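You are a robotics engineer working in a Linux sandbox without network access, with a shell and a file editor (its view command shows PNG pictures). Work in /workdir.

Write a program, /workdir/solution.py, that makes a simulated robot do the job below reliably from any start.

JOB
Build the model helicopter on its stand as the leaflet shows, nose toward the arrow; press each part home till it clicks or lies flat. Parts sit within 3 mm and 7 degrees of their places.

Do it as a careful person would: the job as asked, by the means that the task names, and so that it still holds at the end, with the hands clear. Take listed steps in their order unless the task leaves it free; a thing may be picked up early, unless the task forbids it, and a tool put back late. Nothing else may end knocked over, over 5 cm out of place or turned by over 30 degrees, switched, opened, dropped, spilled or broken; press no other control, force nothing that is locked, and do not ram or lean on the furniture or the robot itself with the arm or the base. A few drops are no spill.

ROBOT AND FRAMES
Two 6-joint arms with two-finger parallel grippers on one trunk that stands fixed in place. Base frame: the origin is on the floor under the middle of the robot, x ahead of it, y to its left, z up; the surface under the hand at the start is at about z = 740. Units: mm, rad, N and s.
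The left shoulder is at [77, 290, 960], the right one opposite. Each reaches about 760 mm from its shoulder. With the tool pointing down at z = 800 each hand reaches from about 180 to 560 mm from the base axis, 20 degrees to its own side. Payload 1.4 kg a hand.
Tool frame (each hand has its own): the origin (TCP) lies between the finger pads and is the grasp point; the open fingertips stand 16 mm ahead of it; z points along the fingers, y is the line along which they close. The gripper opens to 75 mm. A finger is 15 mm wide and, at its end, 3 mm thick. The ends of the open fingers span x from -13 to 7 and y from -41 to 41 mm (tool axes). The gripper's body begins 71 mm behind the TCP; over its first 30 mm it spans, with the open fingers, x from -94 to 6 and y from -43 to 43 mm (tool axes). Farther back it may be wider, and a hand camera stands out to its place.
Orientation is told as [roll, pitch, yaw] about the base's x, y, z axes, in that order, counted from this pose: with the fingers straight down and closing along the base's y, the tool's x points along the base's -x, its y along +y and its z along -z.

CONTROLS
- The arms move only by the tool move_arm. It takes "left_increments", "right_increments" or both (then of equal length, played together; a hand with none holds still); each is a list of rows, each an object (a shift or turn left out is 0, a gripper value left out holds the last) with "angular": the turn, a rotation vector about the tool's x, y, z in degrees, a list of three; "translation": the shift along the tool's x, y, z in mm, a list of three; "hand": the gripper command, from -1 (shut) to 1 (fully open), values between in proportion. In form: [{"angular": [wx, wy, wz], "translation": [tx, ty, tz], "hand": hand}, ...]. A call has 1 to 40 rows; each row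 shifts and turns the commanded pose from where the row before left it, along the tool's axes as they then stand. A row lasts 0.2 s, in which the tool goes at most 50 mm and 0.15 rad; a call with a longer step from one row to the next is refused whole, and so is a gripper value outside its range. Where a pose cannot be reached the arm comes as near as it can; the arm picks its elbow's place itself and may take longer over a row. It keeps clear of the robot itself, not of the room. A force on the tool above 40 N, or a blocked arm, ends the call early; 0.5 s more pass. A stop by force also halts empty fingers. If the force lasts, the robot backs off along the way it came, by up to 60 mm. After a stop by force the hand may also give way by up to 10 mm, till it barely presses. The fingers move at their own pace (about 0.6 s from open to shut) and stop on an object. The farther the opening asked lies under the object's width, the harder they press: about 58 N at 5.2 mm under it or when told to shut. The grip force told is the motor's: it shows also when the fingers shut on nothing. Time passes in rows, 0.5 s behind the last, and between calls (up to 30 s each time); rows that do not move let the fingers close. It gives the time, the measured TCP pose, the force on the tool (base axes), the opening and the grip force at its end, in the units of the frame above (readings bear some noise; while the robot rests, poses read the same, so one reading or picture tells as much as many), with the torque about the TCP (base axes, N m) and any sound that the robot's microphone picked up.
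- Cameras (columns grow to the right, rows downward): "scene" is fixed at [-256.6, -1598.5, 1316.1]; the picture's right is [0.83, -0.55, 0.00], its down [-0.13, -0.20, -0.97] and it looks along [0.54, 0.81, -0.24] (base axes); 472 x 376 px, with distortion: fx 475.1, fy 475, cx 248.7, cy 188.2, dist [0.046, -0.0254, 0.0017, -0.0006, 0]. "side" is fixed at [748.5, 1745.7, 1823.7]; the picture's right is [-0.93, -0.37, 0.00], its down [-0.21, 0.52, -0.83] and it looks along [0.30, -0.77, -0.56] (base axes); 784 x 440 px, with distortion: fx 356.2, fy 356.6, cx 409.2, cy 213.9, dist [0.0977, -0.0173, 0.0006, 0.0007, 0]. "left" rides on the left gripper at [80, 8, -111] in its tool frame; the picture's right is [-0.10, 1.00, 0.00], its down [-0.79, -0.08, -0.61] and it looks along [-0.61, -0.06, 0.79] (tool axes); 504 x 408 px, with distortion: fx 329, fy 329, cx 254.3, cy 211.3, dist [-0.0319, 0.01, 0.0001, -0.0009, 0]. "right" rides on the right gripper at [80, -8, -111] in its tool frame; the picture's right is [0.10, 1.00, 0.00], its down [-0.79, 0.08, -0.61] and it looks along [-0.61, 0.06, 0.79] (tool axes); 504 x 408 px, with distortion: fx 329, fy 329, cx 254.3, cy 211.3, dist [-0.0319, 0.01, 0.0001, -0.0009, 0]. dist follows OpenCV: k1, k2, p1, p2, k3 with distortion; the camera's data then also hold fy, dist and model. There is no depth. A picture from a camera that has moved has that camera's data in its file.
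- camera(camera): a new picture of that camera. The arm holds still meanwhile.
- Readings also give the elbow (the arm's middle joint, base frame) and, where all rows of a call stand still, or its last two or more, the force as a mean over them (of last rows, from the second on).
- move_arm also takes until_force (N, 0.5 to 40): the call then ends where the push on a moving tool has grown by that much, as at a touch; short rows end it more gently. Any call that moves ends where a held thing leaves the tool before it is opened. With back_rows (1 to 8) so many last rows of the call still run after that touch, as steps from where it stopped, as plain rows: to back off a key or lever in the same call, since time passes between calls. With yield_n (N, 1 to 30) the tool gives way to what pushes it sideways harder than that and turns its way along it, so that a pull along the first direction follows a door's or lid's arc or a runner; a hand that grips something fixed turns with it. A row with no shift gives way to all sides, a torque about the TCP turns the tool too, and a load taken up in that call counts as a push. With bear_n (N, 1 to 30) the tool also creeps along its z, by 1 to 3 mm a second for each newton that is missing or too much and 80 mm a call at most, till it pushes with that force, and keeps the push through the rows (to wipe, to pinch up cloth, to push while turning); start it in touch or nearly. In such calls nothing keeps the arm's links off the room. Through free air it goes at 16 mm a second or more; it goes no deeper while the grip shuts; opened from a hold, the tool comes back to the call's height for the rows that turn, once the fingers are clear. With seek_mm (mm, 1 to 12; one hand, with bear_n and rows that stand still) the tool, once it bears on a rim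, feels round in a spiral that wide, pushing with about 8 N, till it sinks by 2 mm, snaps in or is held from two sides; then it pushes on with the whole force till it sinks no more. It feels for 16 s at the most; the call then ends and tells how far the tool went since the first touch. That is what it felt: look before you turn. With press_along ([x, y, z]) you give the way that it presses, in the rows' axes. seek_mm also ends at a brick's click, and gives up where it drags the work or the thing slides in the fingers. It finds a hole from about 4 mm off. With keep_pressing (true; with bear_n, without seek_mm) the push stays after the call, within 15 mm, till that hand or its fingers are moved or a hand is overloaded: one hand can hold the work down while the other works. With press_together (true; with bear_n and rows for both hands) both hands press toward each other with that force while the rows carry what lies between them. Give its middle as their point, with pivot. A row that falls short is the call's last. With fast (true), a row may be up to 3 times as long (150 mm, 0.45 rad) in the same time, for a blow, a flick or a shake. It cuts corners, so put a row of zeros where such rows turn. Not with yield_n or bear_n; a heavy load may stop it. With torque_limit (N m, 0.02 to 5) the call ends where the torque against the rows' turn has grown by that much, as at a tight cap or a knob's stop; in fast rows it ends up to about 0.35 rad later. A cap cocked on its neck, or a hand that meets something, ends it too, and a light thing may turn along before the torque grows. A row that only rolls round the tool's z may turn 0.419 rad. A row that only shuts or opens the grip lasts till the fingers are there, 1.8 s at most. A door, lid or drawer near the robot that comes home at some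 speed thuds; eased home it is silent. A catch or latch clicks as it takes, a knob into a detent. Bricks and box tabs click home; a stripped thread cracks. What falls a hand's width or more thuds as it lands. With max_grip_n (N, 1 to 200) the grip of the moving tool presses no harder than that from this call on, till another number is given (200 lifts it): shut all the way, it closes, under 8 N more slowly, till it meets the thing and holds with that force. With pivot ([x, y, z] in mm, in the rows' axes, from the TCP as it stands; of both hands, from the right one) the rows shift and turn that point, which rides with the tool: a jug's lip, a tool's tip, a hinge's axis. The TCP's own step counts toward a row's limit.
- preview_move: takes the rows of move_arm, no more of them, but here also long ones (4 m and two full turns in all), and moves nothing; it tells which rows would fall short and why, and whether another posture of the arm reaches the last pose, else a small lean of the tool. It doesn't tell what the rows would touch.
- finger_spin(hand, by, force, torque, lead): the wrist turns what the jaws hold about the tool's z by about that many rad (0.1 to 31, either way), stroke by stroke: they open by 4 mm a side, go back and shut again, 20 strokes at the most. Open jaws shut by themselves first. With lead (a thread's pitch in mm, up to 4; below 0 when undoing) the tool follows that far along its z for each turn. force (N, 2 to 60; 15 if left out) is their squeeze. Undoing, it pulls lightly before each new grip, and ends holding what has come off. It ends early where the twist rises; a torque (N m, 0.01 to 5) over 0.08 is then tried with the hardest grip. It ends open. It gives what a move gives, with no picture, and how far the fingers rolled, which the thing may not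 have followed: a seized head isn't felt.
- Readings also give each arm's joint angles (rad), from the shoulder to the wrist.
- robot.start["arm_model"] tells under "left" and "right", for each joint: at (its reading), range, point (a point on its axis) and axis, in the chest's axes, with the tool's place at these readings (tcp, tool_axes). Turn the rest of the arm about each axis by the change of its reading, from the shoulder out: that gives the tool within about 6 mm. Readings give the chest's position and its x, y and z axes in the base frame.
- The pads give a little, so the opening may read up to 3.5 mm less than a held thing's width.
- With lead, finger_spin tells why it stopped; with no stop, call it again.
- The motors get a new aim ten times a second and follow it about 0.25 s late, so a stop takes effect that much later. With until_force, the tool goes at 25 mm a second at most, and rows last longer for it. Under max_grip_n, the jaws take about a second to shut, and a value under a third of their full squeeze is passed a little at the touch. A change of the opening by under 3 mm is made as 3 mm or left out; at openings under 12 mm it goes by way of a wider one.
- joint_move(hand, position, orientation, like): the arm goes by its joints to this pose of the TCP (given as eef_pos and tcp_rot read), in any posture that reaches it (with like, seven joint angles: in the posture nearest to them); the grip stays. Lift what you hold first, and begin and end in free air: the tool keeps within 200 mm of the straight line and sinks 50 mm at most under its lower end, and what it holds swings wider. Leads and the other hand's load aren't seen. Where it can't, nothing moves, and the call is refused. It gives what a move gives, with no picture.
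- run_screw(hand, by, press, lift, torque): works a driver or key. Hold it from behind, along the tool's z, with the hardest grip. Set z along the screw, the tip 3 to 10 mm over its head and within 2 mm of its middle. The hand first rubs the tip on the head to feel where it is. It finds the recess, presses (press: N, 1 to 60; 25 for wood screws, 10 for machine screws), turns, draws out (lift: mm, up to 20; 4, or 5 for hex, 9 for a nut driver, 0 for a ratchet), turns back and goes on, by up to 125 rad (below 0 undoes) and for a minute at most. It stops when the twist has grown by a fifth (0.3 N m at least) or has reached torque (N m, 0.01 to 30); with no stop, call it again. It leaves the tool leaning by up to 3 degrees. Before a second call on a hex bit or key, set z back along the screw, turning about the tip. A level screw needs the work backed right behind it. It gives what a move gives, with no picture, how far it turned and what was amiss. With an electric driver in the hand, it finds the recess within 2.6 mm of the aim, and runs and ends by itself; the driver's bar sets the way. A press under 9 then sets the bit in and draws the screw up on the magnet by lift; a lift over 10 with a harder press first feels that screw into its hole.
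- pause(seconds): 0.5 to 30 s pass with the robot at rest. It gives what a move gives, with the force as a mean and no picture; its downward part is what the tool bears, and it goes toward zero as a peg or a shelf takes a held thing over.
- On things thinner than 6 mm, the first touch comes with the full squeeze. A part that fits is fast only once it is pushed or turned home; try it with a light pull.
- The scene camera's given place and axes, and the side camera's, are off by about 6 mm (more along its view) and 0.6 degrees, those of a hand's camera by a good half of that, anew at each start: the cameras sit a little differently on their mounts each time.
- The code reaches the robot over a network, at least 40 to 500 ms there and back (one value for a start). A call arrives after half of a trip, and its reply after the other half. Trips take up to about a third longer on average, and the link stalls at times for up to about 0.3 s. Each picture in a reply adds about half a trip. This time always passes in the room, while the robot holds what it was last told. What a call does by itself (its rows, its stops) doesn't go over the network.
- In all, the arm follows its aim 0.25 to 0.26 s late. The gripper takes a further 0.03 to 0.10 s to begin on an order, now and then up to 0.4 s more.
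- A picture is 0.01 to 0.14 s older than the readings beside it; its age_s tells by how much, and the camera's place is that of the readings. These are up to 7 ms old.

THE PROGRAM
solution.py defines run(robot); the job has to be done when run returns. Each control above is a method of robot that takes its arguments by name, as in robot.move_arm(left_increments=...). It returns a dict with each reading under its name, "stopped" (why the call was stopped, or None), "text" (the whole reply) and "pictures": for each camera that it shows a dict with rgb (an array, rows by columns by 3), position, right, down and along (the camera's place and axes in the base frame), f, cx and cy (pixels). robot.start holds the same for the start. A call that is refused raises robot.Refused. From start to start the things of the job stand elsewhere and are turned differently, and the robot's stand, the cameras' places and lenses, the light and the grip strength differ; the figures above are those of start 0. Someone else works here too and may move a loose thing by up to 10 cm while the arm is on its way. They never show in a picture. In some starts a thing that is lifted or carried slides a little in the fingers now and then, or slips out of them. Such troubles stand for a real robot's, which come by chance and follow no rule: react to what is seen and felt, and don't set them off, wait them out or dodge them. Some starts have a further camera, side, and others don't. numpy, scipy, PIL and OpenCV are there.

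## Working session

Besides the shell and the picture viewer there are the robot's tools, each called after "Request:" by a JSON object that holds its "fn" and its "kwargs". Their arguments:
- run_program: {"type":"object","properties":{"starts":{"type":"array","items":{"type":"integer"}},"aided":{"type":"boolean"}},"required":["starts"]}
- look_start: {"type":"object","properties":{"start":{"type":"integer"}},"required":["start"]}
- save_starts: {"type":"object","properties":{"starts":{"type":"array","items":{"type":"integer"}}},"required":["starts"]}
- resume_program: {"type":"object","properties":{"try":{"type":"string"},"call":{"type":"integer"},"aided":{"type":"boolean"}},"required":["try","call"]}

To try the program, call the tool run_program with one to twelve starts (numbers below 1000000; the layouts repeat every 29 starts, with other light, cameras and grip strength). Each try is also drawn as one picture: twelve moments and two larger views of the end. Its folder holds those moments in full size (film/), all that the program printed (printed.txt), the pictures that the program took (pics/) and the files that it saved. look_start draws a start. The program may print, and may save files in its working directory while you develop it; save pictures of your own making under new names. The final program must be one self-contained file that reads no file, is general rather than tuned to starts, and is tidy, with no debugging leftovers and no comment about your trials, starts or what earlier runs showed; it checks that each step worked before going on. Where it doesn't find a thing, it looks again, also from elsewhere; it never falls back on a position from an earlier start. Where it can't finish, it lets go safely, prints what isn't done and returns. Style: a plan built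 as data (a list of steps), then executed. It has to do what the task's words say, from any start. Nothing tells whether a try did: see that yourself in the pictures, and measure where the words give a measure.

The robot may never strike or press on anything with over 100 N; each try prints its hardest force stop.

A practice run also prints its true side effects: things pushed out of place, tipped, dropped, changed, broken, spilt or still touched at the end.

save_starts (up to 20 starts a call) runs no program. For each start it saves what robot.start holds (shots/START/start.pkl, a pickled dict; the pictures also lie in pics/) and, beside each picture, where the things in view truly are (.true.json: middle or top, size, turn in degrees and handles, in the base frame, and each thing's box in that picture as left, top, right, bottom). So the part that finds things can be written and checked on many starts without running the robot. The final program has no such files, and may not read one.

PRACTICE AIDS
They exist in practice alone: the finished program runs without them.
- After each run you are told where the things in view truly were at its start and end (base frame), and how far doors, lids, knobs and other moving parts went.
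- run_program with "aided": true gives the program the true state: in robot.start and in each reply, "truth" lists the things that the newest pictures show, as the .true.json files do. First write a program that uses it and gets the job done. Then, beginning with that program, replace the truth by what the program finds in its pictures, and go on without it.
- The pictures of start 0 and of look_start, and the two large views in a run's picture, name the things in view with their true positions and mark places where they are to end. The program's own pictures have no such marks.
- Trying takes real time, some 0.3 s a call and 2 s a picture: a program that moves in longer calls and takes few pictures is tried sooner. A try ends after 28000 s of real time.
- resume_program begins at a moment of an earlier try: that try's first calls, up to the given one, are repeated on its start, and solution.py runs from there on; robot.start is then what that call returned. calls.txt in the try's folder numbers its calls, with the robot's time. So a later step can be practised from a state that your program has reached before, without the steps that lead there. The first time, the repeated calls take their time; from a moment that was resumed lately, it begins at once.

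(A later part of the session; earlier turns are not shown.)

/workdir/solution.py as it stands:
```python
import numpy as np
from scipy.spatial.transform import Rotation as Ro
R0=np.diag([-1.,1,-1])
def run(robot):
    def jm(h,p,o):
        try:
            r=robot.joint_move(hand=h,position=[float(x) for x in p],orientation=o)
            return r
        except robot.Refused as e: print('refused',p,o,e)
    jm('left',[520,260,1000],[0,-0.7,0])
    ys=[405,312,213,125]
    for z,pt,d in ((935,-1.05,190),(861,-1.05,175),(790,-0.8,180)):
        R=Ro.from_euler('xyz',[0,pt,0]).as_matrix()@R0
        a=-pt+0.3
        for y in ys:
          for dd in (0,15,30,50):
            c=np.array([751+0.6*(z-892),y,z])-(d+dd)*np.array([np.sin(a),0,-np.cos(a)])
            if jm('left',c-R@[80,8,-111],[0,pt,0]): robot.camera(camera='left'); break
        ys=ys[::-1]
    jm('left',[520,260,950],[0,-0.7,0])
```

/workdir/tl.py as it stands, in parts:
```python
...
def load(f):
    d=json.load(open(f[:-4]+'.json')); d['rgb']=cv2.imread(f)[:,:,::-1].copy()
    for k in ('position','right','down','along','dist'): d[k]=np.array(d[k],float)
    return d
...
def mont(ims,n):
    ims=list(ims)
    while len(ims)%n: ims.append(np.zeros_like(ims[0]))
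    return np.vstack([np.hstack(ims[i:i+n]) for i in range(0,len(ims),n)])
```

View /workdir/v/a.png

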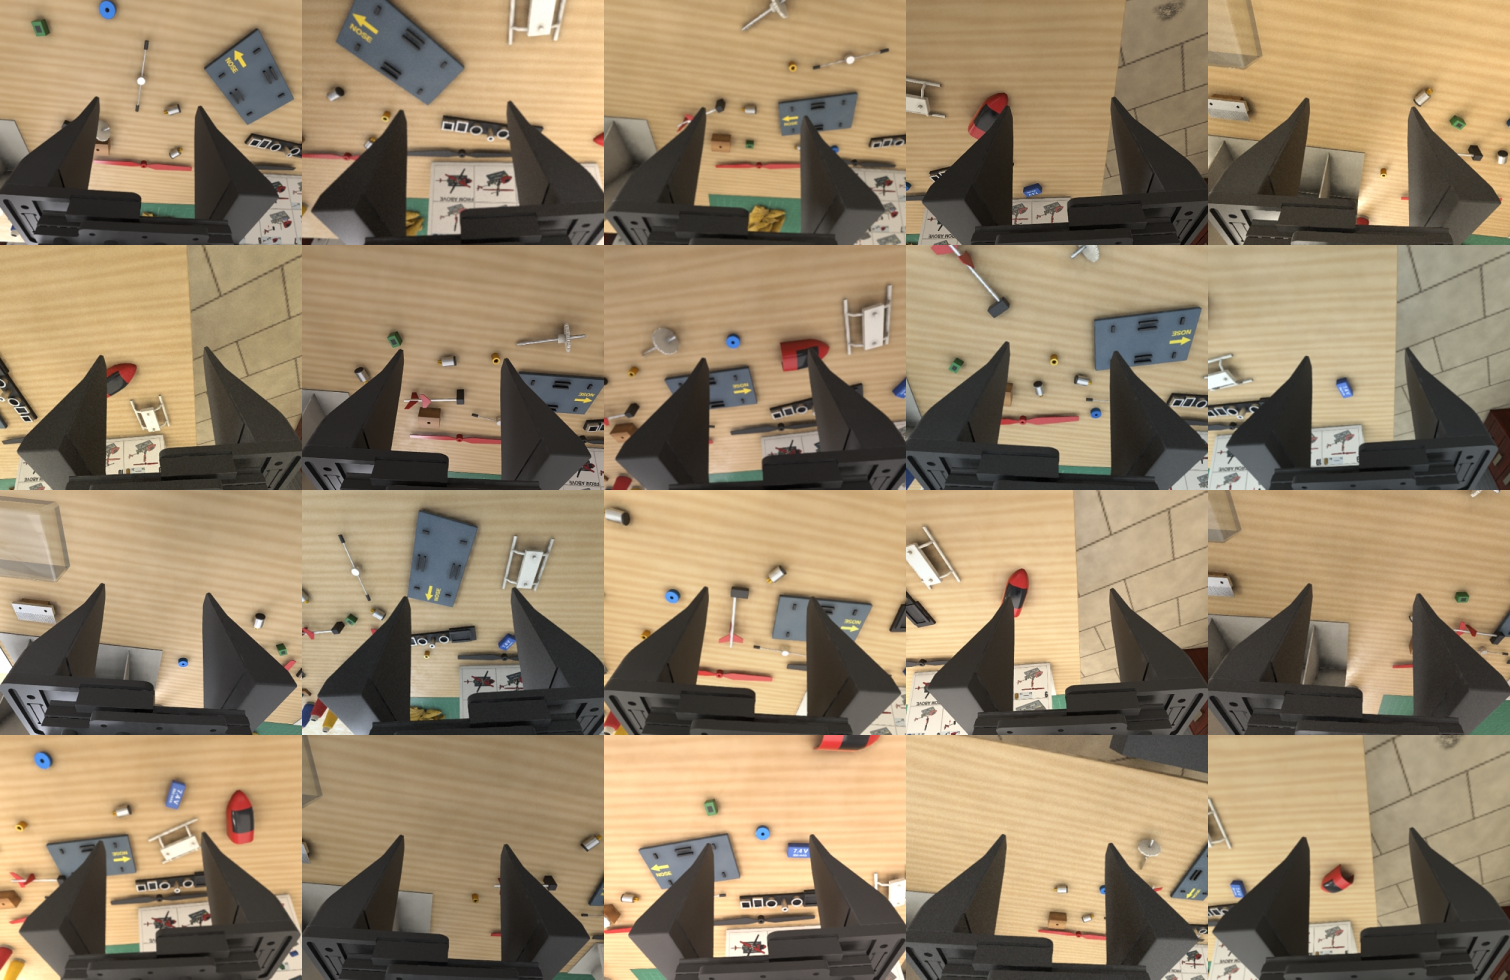

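```bash
cd /workdir; cat > kin.py <<'E'
import numpy as np
from scipy.spatial.transform import Rotation as Ro
R0=np.diag([-1.,1,-1])
SIDE={'left':1.,'right':-1.}
LO=np.array([-2.583,-1.535,0.035,-1.535,0.035,-2.059]);HI=np.array([3.019,2.059,3.054,1.535,3.106,2.059])
def rx(a): c,s=np.cos(a),np.sin(a); return np.array([[1,0,0],[0,c,-s],[0,s,c]])
def ry(a): c,s=np.cos(a),np.sin(a); return np.array([[c,0,s],[0,1,0],[-s,0,c]])
def rz(a): c,s=np.cos(a),np.sin(a); return np.array([[c,-s,0],[s,c,0],[0,0,1]])
def se3(R=None,p=(0,0,0)):
    T=np.eye(4)
    if R is not None: T[:3,:3]=R
    T[:3,3]=p; return T
def inv(T): return se3(T[:3,:3].T,-T[:3,:3].T@T[:3,3])
def fk(h,q):
    s=SIDE[h];A=rz(-s*q[0]);p=np.array([60,300*s,960.])+A@[20,0,0]
    p=p+A@ry(q[1])@[0,0,264];p=p+A@ry(q[1]+q[2]-np.pi/2)@[245,0,60]
    B=A@ry(q[1]+q[2]+q[3]-np.pi);p=p+B@[0,0,-74]
    R=B@rx(s*(q[4]-np.pi/2))@rz(s*q[5])@R0
    return se3(R,p+R@[44,0,166.3])
L2=np.hypot(245,60);A2=np.arctan2(60,245)
def ik(h,T):
    s=SIDE[h];w=T[:3,3]-T[:3,:3]@[44,0,166.3]-[60,300*s,960]
    a=np.arctan2(w[1],w[0]);M=rz(-a)@T[:3,:3]@R0
    b=np.arctan2(M[0,2],M[2,2]);c=-np.arcsin(np.clip(M[1,2],-1,1));d=np.arctan2(M[1,0],M[1,1])
    r=np.hypot(w[0],w[1])-20+74*np.sin(b);z=w[2]+74*np.cos(b)
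    k=(r*r+z*z-264**2-L2**2)/(2*264*L2)
    if abs(k)>1: return None
    e=np.arccos(k);q2=np.arctan2(r,z)-np.arctan2(L2*np.sin(e),264+L2*k);q3=e+A2
    q=np.array([-s*a,q2,q3,b+np.pi-q2-q3,np.pi/2+s*c,s*d])
    return q if np.all(q>LO) and np.all(q<HI) else None
def joints(r,h): return np.array(r[h+'_joint angles'])[[0,1,3,4,5,6]]
def read_pose(r,h): return se3(Ro.from_euler('xyz',r[h+'_tcp_rot']).as_matrix()@R0,r[h+'_eef_pos'])
def rpy(T): return [float(a) for a in Ro.from_matrix(T[:3,:3]@R0).as_euler('xyz')]
def row(A,B):
    D=inv(A)@B
    return {'translation':[float(x) for x in D[:3,3]],'angular':[float(x) for x in Ro.from_matrix(D[:3,:3]).as_rotvec(degrees=True)]}
E
cat > e1.py <<'E'
import pickle,time
def run(robot):
    h='right';log=[]
    C=se3(ry(-0.3)@R0,[450,-150,900])
    t0=time.time()
    r=robot.joint_move(hand=h,position=list(C[:3,3]),orientation=rpy(C))
    def rec(tag,r): log.append((tag,ik(h,C),joints(r,h),C.copy(),read_pose(r,h),r[h+'_contact_force'],r['time']))
    rec('jm',r)
    def mv(Ts,tag):
        nonlocal C
        rows=[]
        for T in Ts: rows.append(row(C,T));C=T
        r=robot.move_arm(**{h+'_increments':rows});rec(tag,r)
    mv([C],'zero');mv([C]*5,'zero5')
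    q0=ik(h,C)
    for j in range(6):
        st=0.004 if j<3 else 0.01
        for k in (1,2,3,4,5,6,5,4,3,2,1,0,-1,-2,-3,-4,-5,-6,-5,-4,-3,-2,-1,0):
            q=q0.copy();q[j]+=st*k;mv([fk(h,q)],f'j{j}')
    print(time.time()-t0)
    pickle.dump(log,open('log.pkl','wb'))
E
cat kin.py e1.py > solution.py; python3 -c "
from kin import *
import pickle
d=pickle.load(open('shots/1/start.pkl','rb'))
for h in SIDE: print(fk(h,joints(d,h))[:3,3],d[h+'_eef_pos'],ik(h,read_pose(d,h)).round(3),joints(d,h))
for h in SIDE:
  q=np.array([.3,.5,1.2,.4,1.1,.7]);print(ik(h,fk(h,q)))
"
```

```text
[336.56988904 252.18786189 957.43048599] [336.6, 252.4, 957.6] [0.147 0.207 1.686 1.255 1.57  0.149] [0.147 0.208 1.686 1.255 1.569 0.148]
[ 286.49409315 -425.54120114  955.71303374] [286.9, -425.3, 955.6] [-0.428  0.099  1.818  1.218  1.581 -0.426] [-0.428  0.098  1.819  1.218  1.583 -0.426]
[0.3 0.5 1.2 0.4 1.1 0.7]
[0.3 0.5 1.2 0.4 1.1 0.7]
```

Request:
{"fn": "run_program", "kwargs": {"starts": [0]}}

```text
start 0: the program ran to its end; ended at 116 s after 147 calls; force stops 0; side effects: none; picture: runs/007_start0/film.png
truly, at the start (base frame, mm): building stand middle [475.0, -10.0, 749.0], turned -90.0 degrees; flight battery middle [559.0, 420.0, 749.0], turned -98.0 degrees; swashplate middle [281.0, -204.0, 746.0], turned 137.0 degrees; lower rotor middle [628.0, 119.0, 747.0], turned -93.0 degrees; rotor spacer middle [568.0, 37.0, 749.0], turned -140.0 degrees; upper rotor middle [649.0, -174.0, 747.0], turned -93.0 degrees; landing gear middle [357.0, 197.0, 757.0], turned 132.0 degrees; helicopter frame middle [526.0, 211.0, 758.0], turned -80.0 degrees; motor middle [346.0, -267.0, 749.0], turned 82.0 degrees; motor middle [475.0, -350.0, 749.0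], turned 86.0 degrees; main shaft middle [566.0, -383.0, 756.0], turned 164.0 degrees; receiver middle [551.0, -151.0, 749.0], turned 91.0 degrees; tail boom middle [410.0, -190.0, 757.0], turned 169.0 degrees; canopy middle [473.0, 423.0, 761.0], turned 73.0 degrees; flybar middle [346.0, -20.0, 749.0], turned 119.0 degrees; shaft block middle [572.0, -280.0, 755.0], turned -90.0 degrees
truly, at the end (base frame, mm): building stand middle [475.0, -10.0, 749.0], turned -90.0 degrees; flight battery middle [559.0, 420.0, 749.0], turned -98.0 degrees; swashplate middle [281.0, -204.0, 746.0], turned 137.0 degrees; lower rotor middle [628.0, 119.0, 747.0], turned -93.0 degrees; rotor spacer middle [568.0, 37.0, 749.0], turned -140.0 degrees; upper rotor middle [649.0, -174.0, 747.0], turned -93.0 degrees; landing gear middle [357.0, 197.0, 757.0], turned 132.0 degrees; helicopter frame middle [526.0, 211.0, 758.0], turned -80.0 degrees; motor middle [346.0, -267.0, 749.0], turned 82.0 degrees; motor middle [475.0, -350.0, 749.0], turned 86.0 degrees; main shaft middle [566.0, -383.0, 756.0], turned 164.0 degrees; receiver middle [551.0, -151.0, 749.0], turned 91.0 degrees; tail boom middle [410.0, -190.0, 757.0], turned 169.0 degrees; canopy middle [473.0, 423.0, 761.0], turned 73.0 degrees; flybar middle [346.0, -20.0, 749.0], turned 119.0 degrees; shaft block middle [572.0, -280.0, 755.0], turned -90.0 degrees
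72.11418032646179
```

```bash
cd /workdir; d=$(ls -d runs/*|tail -1); ls $d; python3 -c "
import pickle,numpy as np
np.set_printoptions(precision=0,suppress=True,linewidth=200)
L=pickle.load(open('$d/log.pkl','rb'))
for l in L[:3]: print(l[0],(l[2]-l[1])*1000,l[5],l[6])
q0=L[0][1]
for j in range(6):
    S=[l for l in L if l[0]==f'j{j}']
    print(j,'cmd',np.array([(l[1]-q0)[j]*1000 for l in S]));print('  mea',np.array([(l[2]-q0)[j]*1000 for l in S]))
    print('  others',np.array([(l[2]-l[1])*1000 for l in S[::8]]).ravel())
print(L[-1][6])
"
```

```text
calls.txt
film
film.png
log.pkl
pics
printed.txt
solution.py
jm [-3. -4.  7. -4. -3. -0.] [1.2, -0.4, 0.2] 0.9
zero [-3. -4.  7. -4. -3. -0.] [-0.2, 1.1, 0.0] 1.7
zero5 [-3. -4.  6. -4. -3. -0.] [0.4, -0.2, 0.0] 3.3
0 cmd [  4.   8.  12.  16.  20.  24.  20.  16.  12.   8.   4.   0.  -4.  -8. -12. -16. -20. -24. -20. -16. -12.  -8.  -4.   0.]
  mea [  2.   6.   9.  11.  16.  21.  18.  18.  14.   7.   4.   4.  -1.  -8. -12. -15. -20. -24. -22. -20. -15. -10.  -8.  -5.]
  others [-2. -4.  6. -4. -3.  3.  2. -0.  0. -3. -2.  2. -0. -0.  4. -4. -2.  2.]
1 cmd [  4.   8.  12.  16.  20.  24.  20.  16.  12.   8.   4.   0.  -4.  -8. -12. -16. -20. -24. -20. -16. -12.  -8.  -4.   0.]
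  mea [ -0.   5.  12.  12.  19.  19.  21.  19.  16.  16.  12.  10.   5.   2.   2.  -2.  -9. -16. -16. -16. -16. -16.  -7.  -7.]
  others [ -5.  -4.   2.  -6.  -2.  -0.   1.   4.   2.  -4.   2.   2.   1.  11. -10.   6.   2.   2.]
2 cmd [  4.   8.  12.  16.  20.  24.  20.  16.  12.   8.   4.   0.  -4.  -8. -12. -16. -20. -24. -20. -16. -12.  -8.  -4.   0.]
  mea [ 14.  13.  13.  18.  21.  28.  27.  16.   9.  11.   4.  -1.  -7. -10. -19. -19. -17. -21. -21. -12. -10.  -8.  -1.   4.]
  others [ 2. -7. 10. -8.  2.  3.  2. -2. -3.  8.  2.  3.  2.  2.  3. -3.  0.  2.]
3 cmd [ 10.  20.  30.  40.  50.  60.  50.  40.  30.  20.  10.  -0. -10. -20. -30. -40. -50. -60. -50. -40. -30. -20. -10.  -0.]
  mea [ 13.  27.  27.  41.  57.  67.  53.  43.  38.  22.  11.   3.  -9. -13. -25. -37. -43. -55. -55. -50. -43. -27. -16.  -4.]
  others [ 4.  5. -8.  3.  2.  2.  1.  7. -3.  8.  0. -0.  1.  3.  0.  7.  0. -0.]
4 cmd [ 10.  20.  30.  40.  50.  60.  50.  40.  30.  20.  10.   0. -10. -20. -30. -40. -50. -60. -50. -40. -30. -20. -10.   0.]
  mea [  3.  16.  26.  35.  44.  54.  52.  44.  33.  23.  14.   3.  -5. -16. -24. -31. -47. -56. -51. -44. -37. -23. -16.  -5.]
  others [-1.  3.  2. -4. -7. -0. -1.  3. -3.  1.  3.  2.  2.  3. -1.  1.  3.  2.]
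5 cmd [ 10.  20.  30.  40.  50.  60.  50.  40.  30.  20.  10.   0. -10. -20. -30. -40. -50. -60. -50. -40. -30. -20. -10.   0.]
  mea [  5.  14.  26.  36.  45.  56.  54.  45.  36.  26.  10.   5.  -9. -18. -30. -37. -47. -61. -53. -42. -35. -21. -14.  -2.]
  others [ 1. -2.  6. -1. -5. -5.  1. -2. -3.  8. -2.  6. -1. -2.  0.  1. -2.  3.]
116.2
```

```bash
cd /workdir; d=$(ls -d runs/*|tail -1); python3 -c "
import pickle,numpy as np
np.set_printoptions(precision=1,suppress=True,linewidth=200)
L=pickle.load(open('$d/log.pkl','rb'))
p0=L[0][3][:3,3]
for l in L[:14]+L[27:52]+L[123:135]: print(l[0],l[3][:3,3]-p0,l[4][:3,3]-l[3][:3,3],((l[2]-l[1])*1000).round().astype(int),l[5])
"
```

```text
jm [0. 0. 0.] [-0.1 -1.4 -0.5] [-3 -4  7 -4 -3  0] [1.2, -0.4, 0.2]
zero [0. 0. 0.] [-0.2 -0.9 -0.3] [-3 -4  7 -4 -3  0] [-0.2, 1.1, 0.0]
zero5 [0. 0. 0.] [-0.2 -0.9 -0.3] [-3 -4  6 -4 -3  0] [0.4, -0.2, 0.0]
j0 [-0.6  1.6  0. ] [-0.4 -0.8 -0.4] [-2 -4  6 -4 -3  3] [-0.4, -0.2, -0.9]
j0 [-1.2  3.1  0. ] [ 0.  -0.9  0. ] [-2 -4  6 -4 -3 -2] [0.4, -0.2, -0.2]
j0 [-1.8  4.7  0. ] [-0.3 -0.8 -0.1] [-3 -4  4 -3 -3  2] [-0.6, -0.4, -0.9]
j0 [-2.4  6.2  0. ] [ 0.3 -1.5  0.4] [-5 -4  4 -3 -5 -2] [0.0, 0.6, -0.1]
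j0 [-3.1  7.8  0. ] [ 0.4 -1.2  0.4] [-4 -4  2 -3 -3  0] [-0.2, 0.1, -1.1]
j0 [-3.7  9.3  0. ] [-0.1 -0.7  0.1] [-3  0 -1  3 -2  0] [-2.1, -0.4, -0.7]
j0 [-3.1  7.8  0. ] [ 0.2 -0.8  0.3] [-2  0 -1  1 -3 -4] [-0.5, 0.3, -0.1]
j0 [-2.4  6.2  0. ] [-0.4  0.6  0.2] [ 2  0  0  1 -2  2] [0.3, 0.0, 0.0]
j0 [-1.8  4.7  0. ] [0.  1.6 0.1] [ 2  0  0 -3 -2  2] [-0.2, 0.9, 0.9]
j0 [-1.2  3.1  0. ] [0.4 0.3 0.2] [-1  0  0 -3 -3 -4] [-0.2, 0.4, -0.1]
j0 [-0.6  1.6  0. ] [ 0.3  0.5 -0.2] [ 0  0  2 -4 -3  0] [0.4, 0.4, 0.2]
j1 [-0.2 -0.1 -1.6] [ 1.4 -1.   1.1] [-5 -4  2 -6 -2  0] [-1.7, -0.3, 0.5]
j1 [-0.5 -0.2 -3.2] [ 1.3 -0.5  1.4] [-1 -3 -1 -3  2  2] [-0.1, 0.7, 1.2]
j1 [-0.7 -0.3 -4.8] [ 0.9 -0.4  1.6] [-1  0 -5  3  0  2] [2.5, 1.6, 0.3]
j1 [-0.9 -0.4 -6.4] [ 1.  -0.4  1.6] [-1 -4 -1 -1  0  2] [-0.2, 0.4, 1.2]
j1 [-1.2 -0.5 -7.9] [-0.  -1.3  0. ] [-3 -1  2 -1  0  2] [-1.7, 0.5, 0.4]
j1 [-1.4 -0.6 -9.5] [ 0.7 -1.3  1.4] [-3 -5  2 -3  0  2] [-2.0, 0.3, -0.1]
j1 [-1.2 -0.5 -7.9] [ 1.  -1.   0.8] [-3  1 -5  3  0  2] [-0.6, 0.9, -0.2]
j1 [-0.9 -0.4 -6.4] [ 0.6 -0.7 -0.3] [-1  3 -5  4  2  2] [-1.5, 0.1, -0.9]
j1 [-0.7 -0.3 -4.8] [ 0.5 -0.7 -1.7] [ 1  4  2 -4  2  2] [3.8, 0.8, 0.0]
j1 [-0.5 -0.2 -3.2] [-0.4 -0.8 -3.7] [ 1  8  2 -3  2  2] [-0.5, -0.3, -0.3]
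j1 [-0.2 -0.1 -1.6] [ 0.5 -1.  -3.1] [-1  8 -1 -1  2  2] [2.2, 1.3, 0.3]
j1 [0. 0. 0.] [ 0.2 -1.7 -3.3] [-3 10 -5  4  2  2] [-2.0, -0.7, -1.0]
j1 [0.2 0.1 1.6] [ 0.5 -0.5 -2.1] [-1  9 -7  3  2  2] [0.7, 0.4, -0.3]
j1 [0.4 0.2 3.2] [ 0.6 -0.2 -2.4] [ 1 10 -5  3  2  2] [2.0, 0.5, -0.9]
j1 [0.6 0.3 4.8] [ 0.1 -0.6 -4.1] [ 1 14 -7  4  2  2] [-0.1, 0.2, -0.4]
j1 [0.8 0.3 6.4] [ 0.4  0.2 -2.9] [  1  14 -10   8   2   3] [-0.4, 0.4, 0.2]
j1 [1.  0.4 8. ] [ 0.8  0.3 -2. ] [  1  11 -10   6   2   2] [-1.4, -1.7, -0.4]
j1 [1.2 0.5 9.6] [ 0.1  0.1 -2.7] [ 1  8 -3  1  2  3] [0.6, 0.3, -0.3]
j1 [1.  0.4 8. ] [ 0.2 -0.3 -1.5] [ 1  4 -3  3  2  2] [-1.2, 0.6, -0.6]
j1 [0.8 0.3 6.4] [ 0.7 -0.2 -0.1] [ 1  0 -1 -1  2  2] [0.4, 0.8, -0.2]
j1 [0.6 0.3 4.8] [ 0.3 -1.  -0.1] [-1 -4  6 -6  2  2] [1.2, 0.7, 0.2]
j1 [0.4 0.2 3.2] [-0.2  0.   0.6] [ 1 -8  7 -8  2  3] [1.7, 0.6, 1.5]
j1 [0.2 0.1 1.6] [0.1 0.  2.2] [ 1 -3 -5  6  2  3] [0.7, 0.1, 1.0]
j1 [0. 0. 0.] [-0.2  0.3  2.1] [ 2 -7  2 -1  2  3] [1.2, 0.4, -0.3]
j2 [-1.1 -0.4 -1.1] [-0.6  0.2  0.2] [ 2 -7 10 -8  2  3] [3.0, 1.0, 0.7]
j5 [0.  0.4 0. ] [-1.8  0.4 -0.7] [ 1 -2  6 -1 -5 -5] [-1.7, -0.2, -0.9]
j5 [0.  0.9 0. ] [-1.  -0.4  0.7] [-1 -2  0  4 -5 -6] [-1.2, -1.0, -0.6]
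j5 [0.  1.3 0. ] [-1.  -0.1  0.7] [ 1 -2  0  4 -3 -4] [-1.2, -0.6, 0.3]
j5 [0.  1.8 0. ] [-1.2  0.7  0.8] [ 2 -2  0  4 -3 -4] [-0.4, -0.7, -1.0]
j5 [0.1 2.2 0. ] [-0.6 -0.3  1.1] [-1 -2 -1  4 -3 -5] [-1.1, 0.9, -0.7]
j5 [0.1 2.6 0. ] [-0.5 -0.3  1.2] [-1 -2 -1  4 -3 -4] [0.9, 1.6, 0.1]
j5 [0.1 2.2 0. ] [-0.6  0.2  1.2] [ 1 -2 -1  4 -3  4] [-1.4, -0.2, -0.6]
j5 [0.  1.8 0. ] [-1.2  0.9  1.4] [ 4 -2 -3  8  2  5] [-2.6, -1.2, -1.6]
j5 [0.  1.3 0. ] [-0.9  0.3  1.3] [ 1 -2 -3  8 -2  6] [-0.9, -0.3, -0.9]
j5 [0.  0.9 0. ] [-0.2 -0.2  1. ] [ 1 -4  0  1  2  6] [0.2, 1.3, 0.6]
j5 [0.  0.4 0. ] [-0.3 -0.   0.9] [ 1 -4  0  1 -2  0] [0.8, 0.9, -0.3]
j5 [0. 0. 0.] [-0.4  0.2  0.8] [ 1 -2  0  1 -2  5] [1.1, 0.5, -0.2]
```

```bash
cd /workdir; cat > xlib.py <<'E'
import pickle,time
CAM={'left':se3(np.array([[-.1,.995,0],[-.788,-.079,-.61],[-.607,-.061,.792]]).T,[80,8,-111]),'right':se3(np.array([[.1,.995,0],[-.788,.079,-.61],[-.607,.061,.792]]).T,[80,-8,-111])}
GP=np.array([[x,y,z] for x,y,z in [(7,41,16),(-13,41,16),(6,45,-71),(-94,45,-71),(-94,45,-101),(105,25,-100),(105,25,-140)] for y in (y,-y)],float)
class X:
    def __init__(s,robot):
        s.r=robot;s.last=robot.start;s.cmd={h:read_pose(robot.start,h) for h in SIDE};s.pics=[]
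    def rows(s,h,Ts,hand=None,**kw):
        rows=[];C=s.cmd[h]
        for T in Ts:
            r=row(C,T);n=int(max(1,np.ceil(np.linalg.norm(r['translation'])/45),np.ceil(np.linalg.norm(r['angular'])/8.3)))
            w=Ro.from_matrix(C[:3,:3].T@T[:3,:3]).as_rotvec();A=C
            for i in range(1,n+1):
                B=se3(C[:3,:3]@Ro.from_rotvec(w*i/n).as_matrix(),C[:3,3]+(T-C)[:3,3]*i/n);rows.append(row(A,B));A=B
            C=T
        if hand is not None:
            for r in rows:r['hand']=hand
        for i in range(0,len(rows),40):
            s.last=s.r.move_arm(**{h+'_increments':rows[i:i+40]},**kw)
            if s.last['stopped']: print('STOP',s.last['stopped']);C=read_pose(s.last,h);break
        s.cmd[h]=C;return s.last
    def up(s,h,T,z=900):
        for k in range(60):
            if (GP@T[:3,:3].T+T[:3,3])[:,2].min()>z-50: break
            U=T.copy();U[2,3]+=10
            while ik(h,U) is None:
                d=np.array([60,300*SIDE[h]])-U[:2,3];U[:2,3]+=5*d/np.linalg.norm(d)
                if np.linalg.norm(d)<50: return T
            T=U
        return T
    def go(s,h,T,z=900):
        A=s.up(h,s.cmd[h],z);B=s.up(h,T,z);qa,qb=ik(h,A),ik(h,B)
        n=int(max(1,np.ceil(np.abs(qa-qb).max()/0.1)))
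        P=[fk(h,qa+(qb-qa)*i/n) for i in range(1,n)]
        return s.rows(h,[A]+[s.up(h,p,z-10) for p in P]+[B,T])
    def snap(s,h,tag=''):
        r=s.r.camera(camera=h);p=dict(r['pictures'][h]);p.update(hand=h,tag=tag,q=joints(r,h),T=read_pose(r,h),w=r[h+'_gripper_width'],truth=r.get('truth'),cmd=s.cmd[h].copy(),oq=joints(r,'left' if h=='right' else 'right'));s.pics.append(p);return p
    def save(s): pickle.dump(s.pics,open('pics.pkl','wb'))
    def park(s,h): s.go(h,fk(h,[-0.7,-0.3,2.0,1.3,np.pi/2,0]),980)
def view(h,P,az,pitch,dist,off=0.25):
    R=rz(az)@ry(-pitch)@R0;C=R@CAM[h][:3,:3];d=C@[0,-np.sin(off),np.cos(off)]
    return se3(R,np.array(P)-dist*d-R@CAM[h][:3,3])
def ok(h,T,zmin=787):
    G=GP@T[:3,:3].T+T[:3,3];q=ik(h,T)
    return q is not None and q[2]>0.45 and q[1]>-0.6 and G[:,2].min()>zmin and (G[:,0]<640+0.6*(G[:,2]-740)).all() and G[:,0].min()>190
E
cat > e2.py <<'E'
def run(robot):
    x=X(robot)
    P={'right':dict(swash=(281,-204,746),m1=(346,-267,749),tail=(410,-190,757),m2=(475,-350,749),shaft=(566,-383,756),recv=(551,-151,749),upper=(649,-174,747),spacer=(568,37,749),stand=(475,-10,749),fly=(346,-20,749)),
       'left':dict(fly=(346,-20,749),stand=(475,-10,749),gear=(357,197,757),frameb=(535,160,758),framef=(518,260,758),lower=(628,119,747),canopy=(473,423,761),batt=(559,420,749))}
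    for h in P:
        x.park('left' if h=='right' else 'right')
        for n,p in P[h].items():
            a0=np.arctan2(p[1]-300*SIDE[h],p[0]-60)
            for az,pt in ((-1.5,0.3),(-0.8,-0.25),(0,0.62),(0.7,0.1),(1.6,0.55)):
                for d in range(130,330,10):
                    T=view(h,p,a0+az,pt,d)
                    if ok(h,T): x.go(h,T,870);x.snap(h,n);break
    x.save()
E
cat kin.py xlib.py e2.py > solution.py
```

```text
(no output)
```

Request:
{"fn": "run_program", "kwargs": {"starts": [0], "aided": true}}

```text
start 0: the program crashed; ended at 6 s after 3 calls; force stops 0; side effects: none; picture: runs/008_start0/film.png
truly, at the start (base frame, mm): building stand middle [475.0, -10.0, 749.0], turned -90.0 degrees; flight battery middle [559.0, 420.0, 749.0], turned -98.0 degrees; swashplate middle [281.0, -204.0, 746.0], turned 137.0 degrees; lower rotor middle [628.0, 119.0, 747.0], turned -93.0 degrees; rotor spacer middle [568.0, 37.0, 749.0], turned -140.0 degrees; upper rotor middle [649.0, -174.0, 747.0], turned -93.0 degrees; landing gear middle [357.0, 197.0, 757.0], turned 132.0 degrees; helicopter frame middle [526.0, 211.0, 758.0], turned -80.0 degrees; motor middle [346.0, -267.0, 749.0], turned 82.0 degrees; motor middle [475.0, -350.0, 749.0], turned 86.0 degrees; main shaft middle [566.0, -383.0, 756.0], turned 164.0 degrees; receiver middle [551.0, -151.0, 749.0], turned 91.0 degrees; tail boom middle [410.0, -190.0, 757.0], turned 169.0 degrees; canopy middle [473.0, 423.0, 761.0], turned 73.0 degrees; flybar middle [346.0, -20.0, 749.0], turned 119.0 degrees; shaft block middle [572.0, -280.0, 755.0], turned -90.0 degrees
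truly, at the end (base frame, mm): building stand middle [475.0, -10.0, 749.0], turned -90.0 degrees; flight battery middle [559.0, 420.0, 749.0], turned -98.0 degrees; swashplate middle [281.0, -204.0, 746.0], turned 137.0 degrees; lower rotor middle [628.0, 119.0, 747.0], turned -93.0 degrees; rotor spacer middle [568.0, 37.0, 749.0], turned -140.0 degrees; upper rotor middle [649.0, -174.0, 747.0], turned -93.0 degrees; landing gear middle [357.0, 197.0, 757.0], turned 132.0 degrees; helicopter frame middle [526.0, 211.0, 758.0], turned -80.0 degrees; motor middle [346.0, -267.0, 749.0], turned 82.0 degrees; motor middle [475.0, -350.0, 749.0], turned 86.0 degrees; main shaft middle [566.0, -383.0, 756.0], turned 164.0 degrees; receiver middle [551.0, -151.0, 749.0], turned 91.0 degrees; tail boom middle [410.0, -190.0, 757.0], turned 169.0 degrees; canopy middle [473.0, 423.0, 761.0], turned 73.0 degrees; flybar middle [346.0, -20.0, 749.0], turned 119.0 degrees; shaft block middle [572.0, -280.0, 755.0], turned -90.0 degrees
Traceback (most recent call last):
  File "solution.py", line 92, in run
    if ok(h,T): x.go(h,T,870);x.snap(h,n);break
                              ~~~~~~^^^^^
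  File "solution.py", line 72, in snap
    r=s.r.camera(camera=h);p=dict(r['pictures'][h]);p.update(hand=h,tag=tag,q=joints(r,h),T=read_pose(r,h),w=r[h+'_gripper_width'],truth=r.get('truth'),cmd=s.cmd[h].copy(),oq=joints(r,'left' if h=='right' else 'right'));s.pics.append(p);return p
                                                                              ~~~~~~^^^^^
  File "solution.py", line 31, in joints
    def joints(r,h): return np.array(r[h+'_joint angles'])[[0,1,3,4,5,6]]
                                     ~^^^^^^^^^^^^^^^^^^^
KeyError: 'right_joint angles'
```

```bash
cd /workdir; d=$(ls -d runs/*|tail -1); python3 -c "
from tl import *
import pickle
L=pickle.load(open('$d/pics.pkl','rb'))
print([(i,p['tag']) for i,p in enumerate(L)]); print(str(L[3]['truth'])[:700])
def sheet(tags,f):
    ims=[]
    for i,p in enumerate(L):
        if p['tag'] in tags:
            im=cv2.resize(p['rgb'][20:220,152:352,::-1][::-1,::-1],None,fx=1.5,fy=1.5,interpolation=cv2.INTER_CUBIC);cv2.putText(im,str(i),(5,20),0,.6,(0,0,0),2);ims.append(im)
    cv2.imwrite(f,mont(ims,5))
sheet(['swash','m1','recv','spacer','batt'],'v/a.png')
"
```

```text
Traceback (most recent call last):
  File "<string>", line 4, in <module>
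    L=pickle.load(open('runs/008_start0/pics.pkl','rb'))
                  ~~~~^^^^^^^^^^^^^^^^^^^^^^^^^^^^^^^^^
FileNotFoundError: [Errno 2] No such file or directory: 'runs/008_start0/pics.pkl'
```

View /workdir/v/a.png

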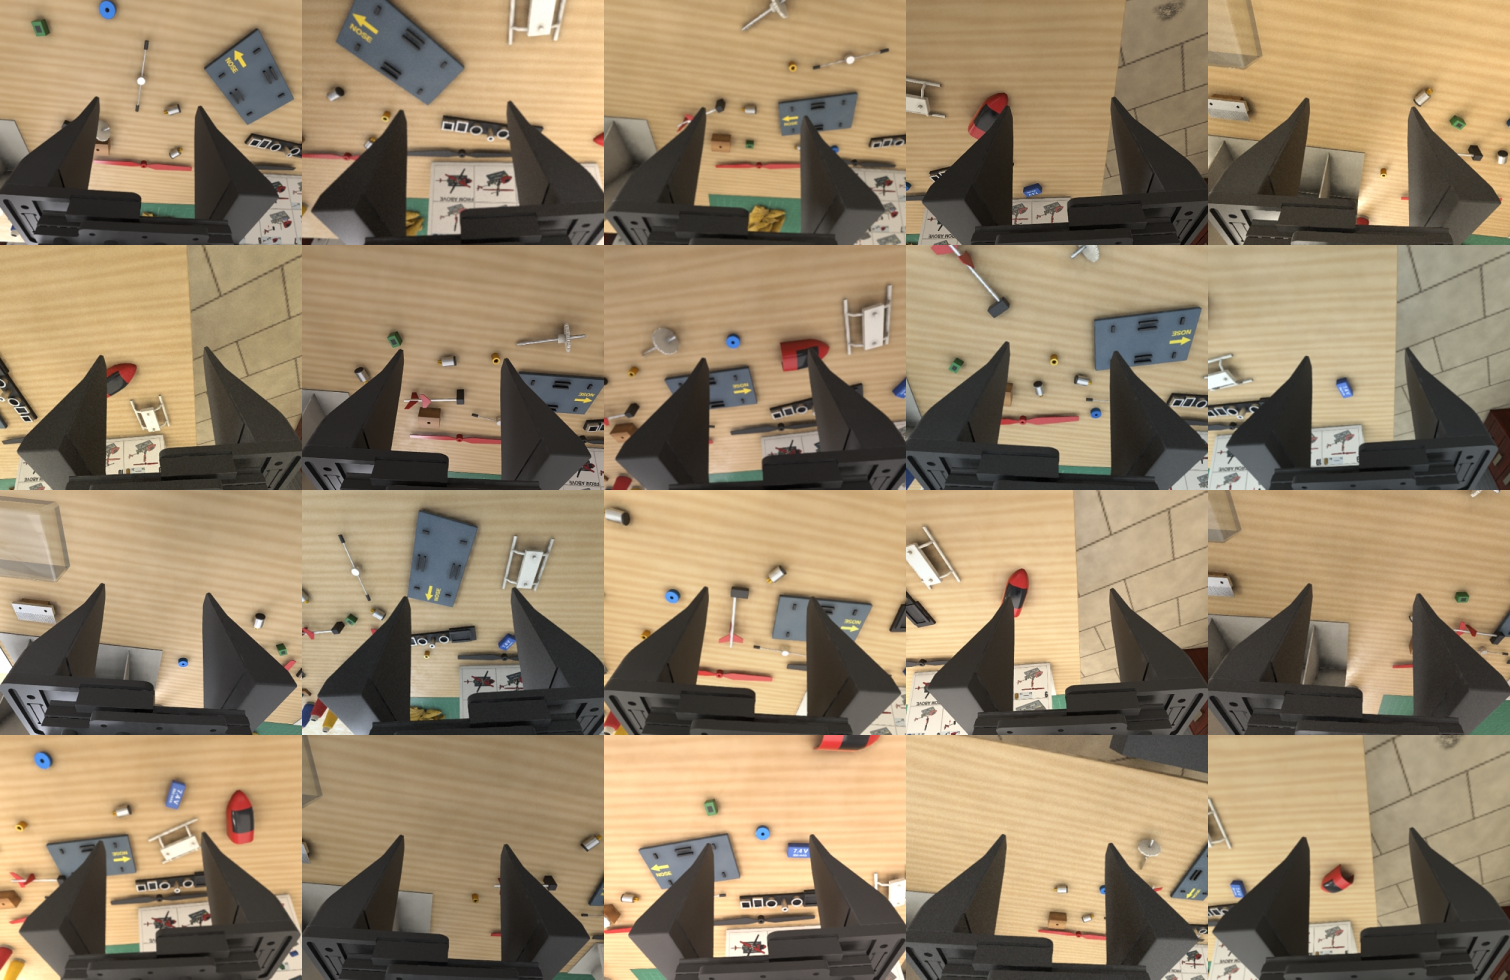

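```bash
cd /workdir; python3 - <<'E'
s=open('xlib.py').read()
a=s.index("        r=s.r.camera");b=s.index("    def save")
s=s[:a]+"""        r=s.r.camera(camera=h)
        if not s.pics: print(list(r))
        p=dict(r['pictures'][h]);r={**s.last,**r};p.update(hand=h,tag=tag,q=joints(r,h),T=read_pose(r,h),w=r[h+'_gripper_width'],truth=r.get('truth'),cmd=s.cmd[h].copy(),oq=joints(r,'left' if h=='right' else 'right'));s.pics.append(p);return p
"""+s[b:]
s=s.replace("        for i in range(0,len(rows),40):","        rows+=[{}]\n        for i in range(0,len(rows),40):")
open('xlib.py','w').write(s)
E
cat kin.py xlib.py e2.py > solution.py
```

```text
(no output)
```

Request:
{"fn": "run_program", "kwargs": {"starts": [0], "aided": true}}

```text
start 0: the program ran to its end; ended at 202 s after 127 calls; force stops 0; side effects: none; picture: runs/009_start0/film.png
truly, at the start (base frame, mm): building stand middle [475.0, -10.0, 749.0], turned -90.0 degrees; flight battery middle [559.0, 420.0, 749.0], turned -98.0 degrees; swashplate middle [281.0, -204.0, 746.0], turned 137.0 degrees; lower rotor middle [628.0, 119.0, 747.0], turned -93.0 degrees; rotor spacer middle [568.0, 37.0, 749.0], turned -140.0 degrees; upper rotor middle [649.0, -174.0, 747.0], turned -93.0 degrees; landing gear middle [357.0, 197.0, 757.0], turned 132.0 degrees; helicopter frame middle [526.0, 211.0, 758.0], turned -80.0 degrees; motor middle [346.0, -267.0, 749.0], turned 82.0 degrees; motor middle [475.0, -350.0, 749.0], turned 86.0 degrees; main shaft middle [566.0, -383.0, 756.0], turned 164.0 degrees; receiver middle [551.0, -151.0, 749.0], turned 91.0 degrees; tail boom middle [410.0, -190.0, 757.0], turned 169.0 degrees; canopy middle [473.0, 423.0, 761.0], turned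 73.0 degrees; flybar middle [346.0, -20.0, 749.0], turned 119.0 degrees; shaft block middle [572.0, -280.0, 755.0], turned -90.0 degrees
truly, at the end (base frame, mm): building stand middle [475.0, -10.0, 749.0], turned -90.0 degrees; flight battery middle [559.0, 420.0, 749.0], turned -98.0 degrees; swashplate middle [281.0, -204.0, 746.0], turned 137.0 degrees; lower rotor middle [628.0, 119.0, 747.0], turned -93.0 degrees; rotor spacer middle [568.0, 37.0, 749.0], turned -140.0 degrees; upper rotor middle [649.0, -174.0, 747.0], turned -93.0 degrees; landing gear middle [357.0, 197.0, 757.0], turned 132.0 degrees; helicopter frame middle [526.0, 211.0, 758.0], turned -80.0 degrees; motor middle [337.0, -196.0, 750.0], turned 26.0 degrees; motor middle [475.0, -350.0, 749.0], turned 86.0 degrees; main shaft middle [566.0, -383.0, 756.0], turned 164.0 degrees; receiver middle [551.0, -151.0, 749.0], turned 91.0 degrees; tail boom middle [410.0, -190.0, 757.0], turned 169.0 degrees; canopy middle [473.0, 423.0, 761.0], turned 73.0 degrees; flybar middle [346.0, -20.0, 749.0], turned 119.0 degrees; helicopter leaflet middle [761.0, 270.0, 873.0], turned -90.0 degrees
['stopped', 'text', 'taken', 'truth', 'pictures']
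STOP stopped in row 14 (right hand): the arm was blocked; the commanded pose is now the measured one
```

```bash
cd /workdir; d=$(ls -d runs/*|tail -1); python3 -c "
from tl import *
import pickle
L=pickle.load(open('$d/pics.pkl','rb'))
print(' '.join(f'{i}:'+p['tag'] for i,p in enumerate(L))); print(str(L[3]['truth'])[:500])
def sheet(tags,f):
    ims=[]
    for i,p in enumerate(L):
        if p['tag'] in tags:
            im=cv2.resize(p['rgb'][55:195,184:324,::-1][::-1,::-1],None,fx=1.8,fy=1.8,interpolation=cv2.INTER_CUBIC);cv2.putText(im,str(i),(5,20),0,.6,(0,0,0),2);ims.append(im)
    cv2.imwrite(f,mont(ims,6))
sheet(['swash','m1','recv','spacer','batt'],'v/a.png')
"
```

```text
0:swash 1:swash 2:swash 3:m1 4:m1 5:m1 6:m1 7:tail 8:tail 9:tail 10:tail 11:tail 12:m2 13:m2 14:m2 15:m2 16:m2 17:shaft 18:shaft 19:shaft 20:shaft 21:recv 22:recv 23:recv 24:upper 25:spacer 26:stand 27:stand 28:stand 29:stand 30:fly 31:fly 32:fly 33:fly 34:fly 35:fly 36:fly 37:fly 38:stand 39:stand 40:stand 41:gear 42:gear 43:gear 44:gear 45:frameb 46:frameb 47:frameb 48:frameb 49:framef 50:framef 51:framef 52:framef 53:lower 54:canopy 55:canopy 56:canopy 57:canopy 58:canopy 59:batt 60:batt 61:batt
[{'name': 'building stand', 'centre': [475.0, -10.0, 749.0], 'size': [180.0, 104.0, 19.0], 'yaw': -90.0, 'tilt': 0, 'foot_top_z': [740.0, 759.0]}, {'name': 'flight battery', 'centre': [559.0, 420.0, 749.0], 'size': [46.0, 24.0, 18.0], 'yaw': -98.0, 'tilt': 0, 'foot_top_z': [740.0, 758.0]}, {'name': 'swashplate', 'centre': [281.0, -204.0, 746.0], 'size': [25.0, 25.0, 12.0], 'yaw': 137.0, 'tilt': 0, 'foot_top_z': [740.0, 752.0]}, {'name': 'lower rotor', 'centre': [628.0, 119.0, 747.0], 'size': [26
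```

View /workdir/v/a.png

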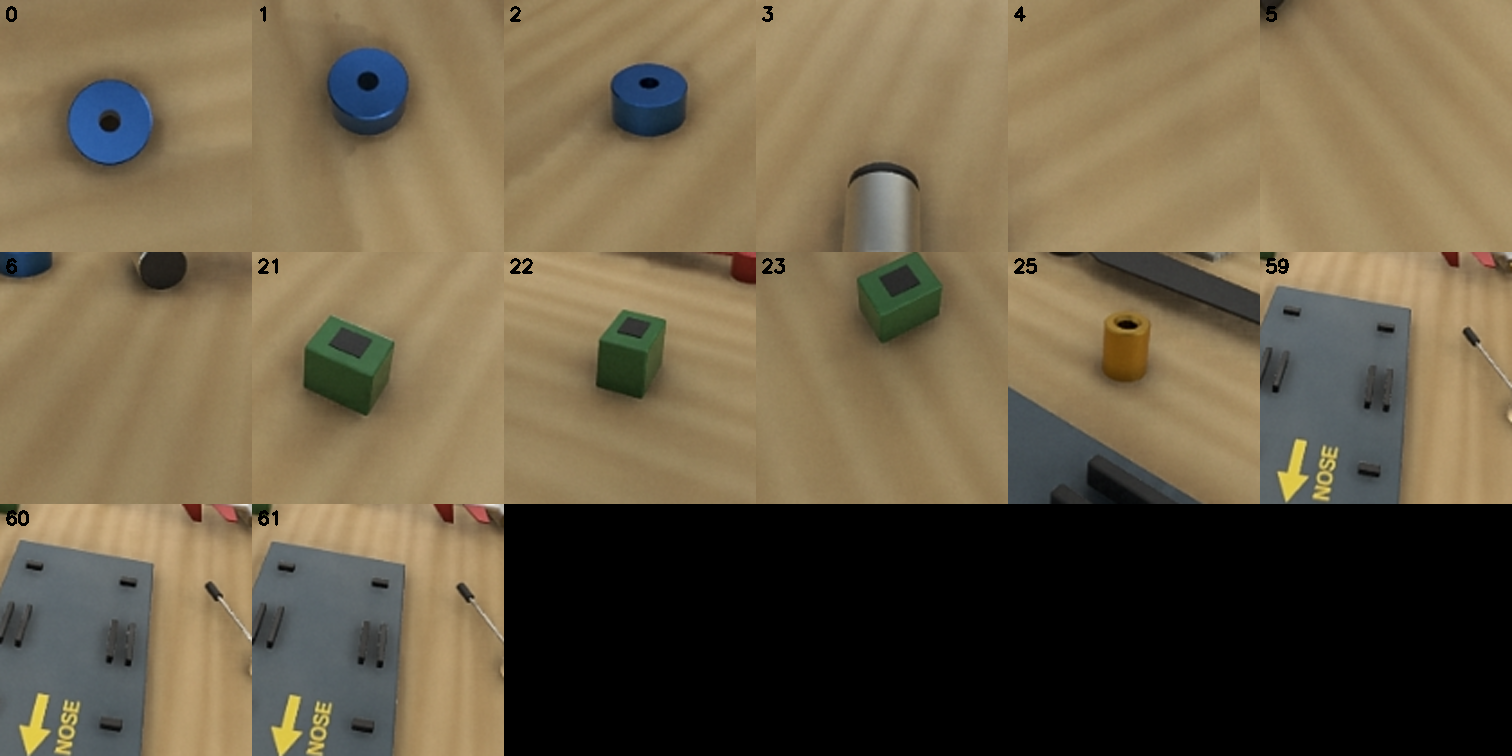

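```bash
cd /workdir; python3 -c "
from tl import *
from kin import *
import pickle
np.set_printoptions(precision=2,suppress=True,linewidth=200)
L=pickle.load(open('runs/009_start0/pics.pkl','rb'))
prev=None
for i,p in enumerate(L[:34]):
    m=[t['centre'] for t in p['truth'] if t['name']=='motor']
    if m!=prev: print(i,m)
    prev=m
    e=np.linalg.norm((p['T']-p['cmd'])[:3,3])
    if e<0.3 or i<8: print(i,p['q'],p['T'][:3,3],e)
"; head -20 runs/009_start0/calls.txt | tr '\n' ';'
```

```text
0 [[346.0, -267.0, 749.0], [475.0, -350.0, 749.0]]
0 [0.18 0.49 2.02 0.83 1.44 0.55] [ 300.7 -211.9  806.5] 0.5771664689443382
1 [ 0.48  0.17  2.36  0.52  1.51 -0.63] [ 280.  -204.3  810.3] 0.7597172287360313
2 [ 0.07  0.26  2.29  0.81  1.07 -2.  ] [ 296.8 -239.   809.1] 1.713662103634058
3 [[329.0, -205.0, 750.0], [475.0, -350.0, 749.0]]
3 [0.19 0.27 2.22 0.66 1.87 1.57] [ 343.  -253.2  811.8] 1.1446097361680383
4 [[337.0, -196.0, 750.0], [475.0, -350.0, 749.0]]
4 [-0.09  0.62  1.78  0.94  1.44  0.59] [ 361.8 -280.1  808.9] 0.7614988508612395
5 [ 0.18  0.35  2.15  0.56  1.51 -0.62] [ 347.5 -263.6  804.9] 1.0551059407666017
6 [-0.15  0.39  2.12  0.81  1.05 -1.91] [ 350.  -296.1  804.2] 1.846067702883415
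7 [0.34 0.52 1.85 0.77 1.87 1.54] [ 407.5 -182.3  810.7] 1.2938877615254827
20 [-0.29  1.16  0.6   1.44  1.04 -1.76] [ 560.2 -403.7  838.5] 0.0
1 3.8 s move_arm;2 5.8 s move_arm;3 5.8 s camera;4 9.5 s move_arm;5 9.6 s camera;6 13.6 s move_arm;7 13.7 s camera;8 22.1 s move_arm;9 22.1 s camera;10 25.4 s move_arm;11 25.4 s camera;12 29.3 s move_arm;13 29.4 s camera;14 33.2 s move_arm;15 33.3 s camera;16 41.5 s move_arm;17 41.6 s camera;18 44.8 s move_arm;19 44.9 s camera;20 48.7 s move_arm;
```

```bash
cd /workdir; python3 -c "
from tl import *
from kin import *
import pickle
np.set_printoptions(precision=2,suppress=True,linewidth=200)
L=pickle.load(open('runs/009_start0/pics.pkl','rb'))
for i in range(52,62):
    p=L[i];print(i,p['q'],p['T'][:3,3],p['cmd'][:3,3],p['position'],p['along'])
ims=[L[i]['rgb'][::-1,::-1,::-1] for i in (20,53,54,58,59,24)]
cv2.imwrite('v/a.png',mont(ims,3))
"
```

```text
52 [ 0.31  0.83  0.81  1.53  1.13 -1.05] [461.6 131.7 941.9] [517.69 239.47 809.11] [ 467.6  250.2 1011.6] [-0.04 -0.87 -0.48]
53 [ 0.31  0.83  0.81  1.54  1.13 -1.05] [461.1 131.7 943.4] [588.81 131.4  806.93] [ 467.4  250.4 1013.1] [-0.04 -0.87 -0.48]
54 [ 0.31  0.81  0.82  1.52  1.13 -1.04] [461.8 132.4 945.9] [471.54 423.26 807.98] [ 465.8  250.6 1016. ] [-0.03 -0.87 -0.48]
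55 [ 0.31  0.81  0.81  1.54  1.13 -1.04] [461.1 132.  949.2] [492.09 411.3  811.32] [ 466.   250.4 1019. ] [-0.03 -0.87 -0.48]
56 [ 0.3   0.78  0.85  1.53  1.13 -1.06] [457.6 139.7 954.3] [458.51 417.35 805.36] [ 462.1  258.1 1024.1] [-0.02 -0.88 -0.48]
57 [ 0.3   0.77  0.85  1.53  1.13 -1.06] [457.4 139.9 955.2] [478.78 429.48 807.2 ] [ 461.4  258.2 1024.5] [-0.02 -0.88 -0.48]
58 [ 0.3   0.77  0.85  1.54  1.13 -1.06] [456.8 141.4 956.8] [478.08 411.66 806.34] [ 461.   260.1 1027.4] [-0.02 -0.88 -0.48]
59 [ 0.3   0.76  0.86  1.53  1.13 -1.06] [456.4 141.1 959.7] [554.4  432.91 811.21] [ 460.1  259.8 1028.8] [-0.02 -0.88 -0.48]
60 [ 0.29  0.75  0.87  1.53  1.13 -1.06] [456.3 141.4 961.3] [519.05 410.3  808.93] [ 458.9  260.5 1030.4] [-0.01 -0.88 -0.48]
61 [ 0.3   0.75  0.86  1.53  1.13 -1.06] [456.4 141.2 962.6] [552.39 411.55 830.18] [ 458.8  260.2 1031.6] [-0.01 -0.88 -0.48]
```

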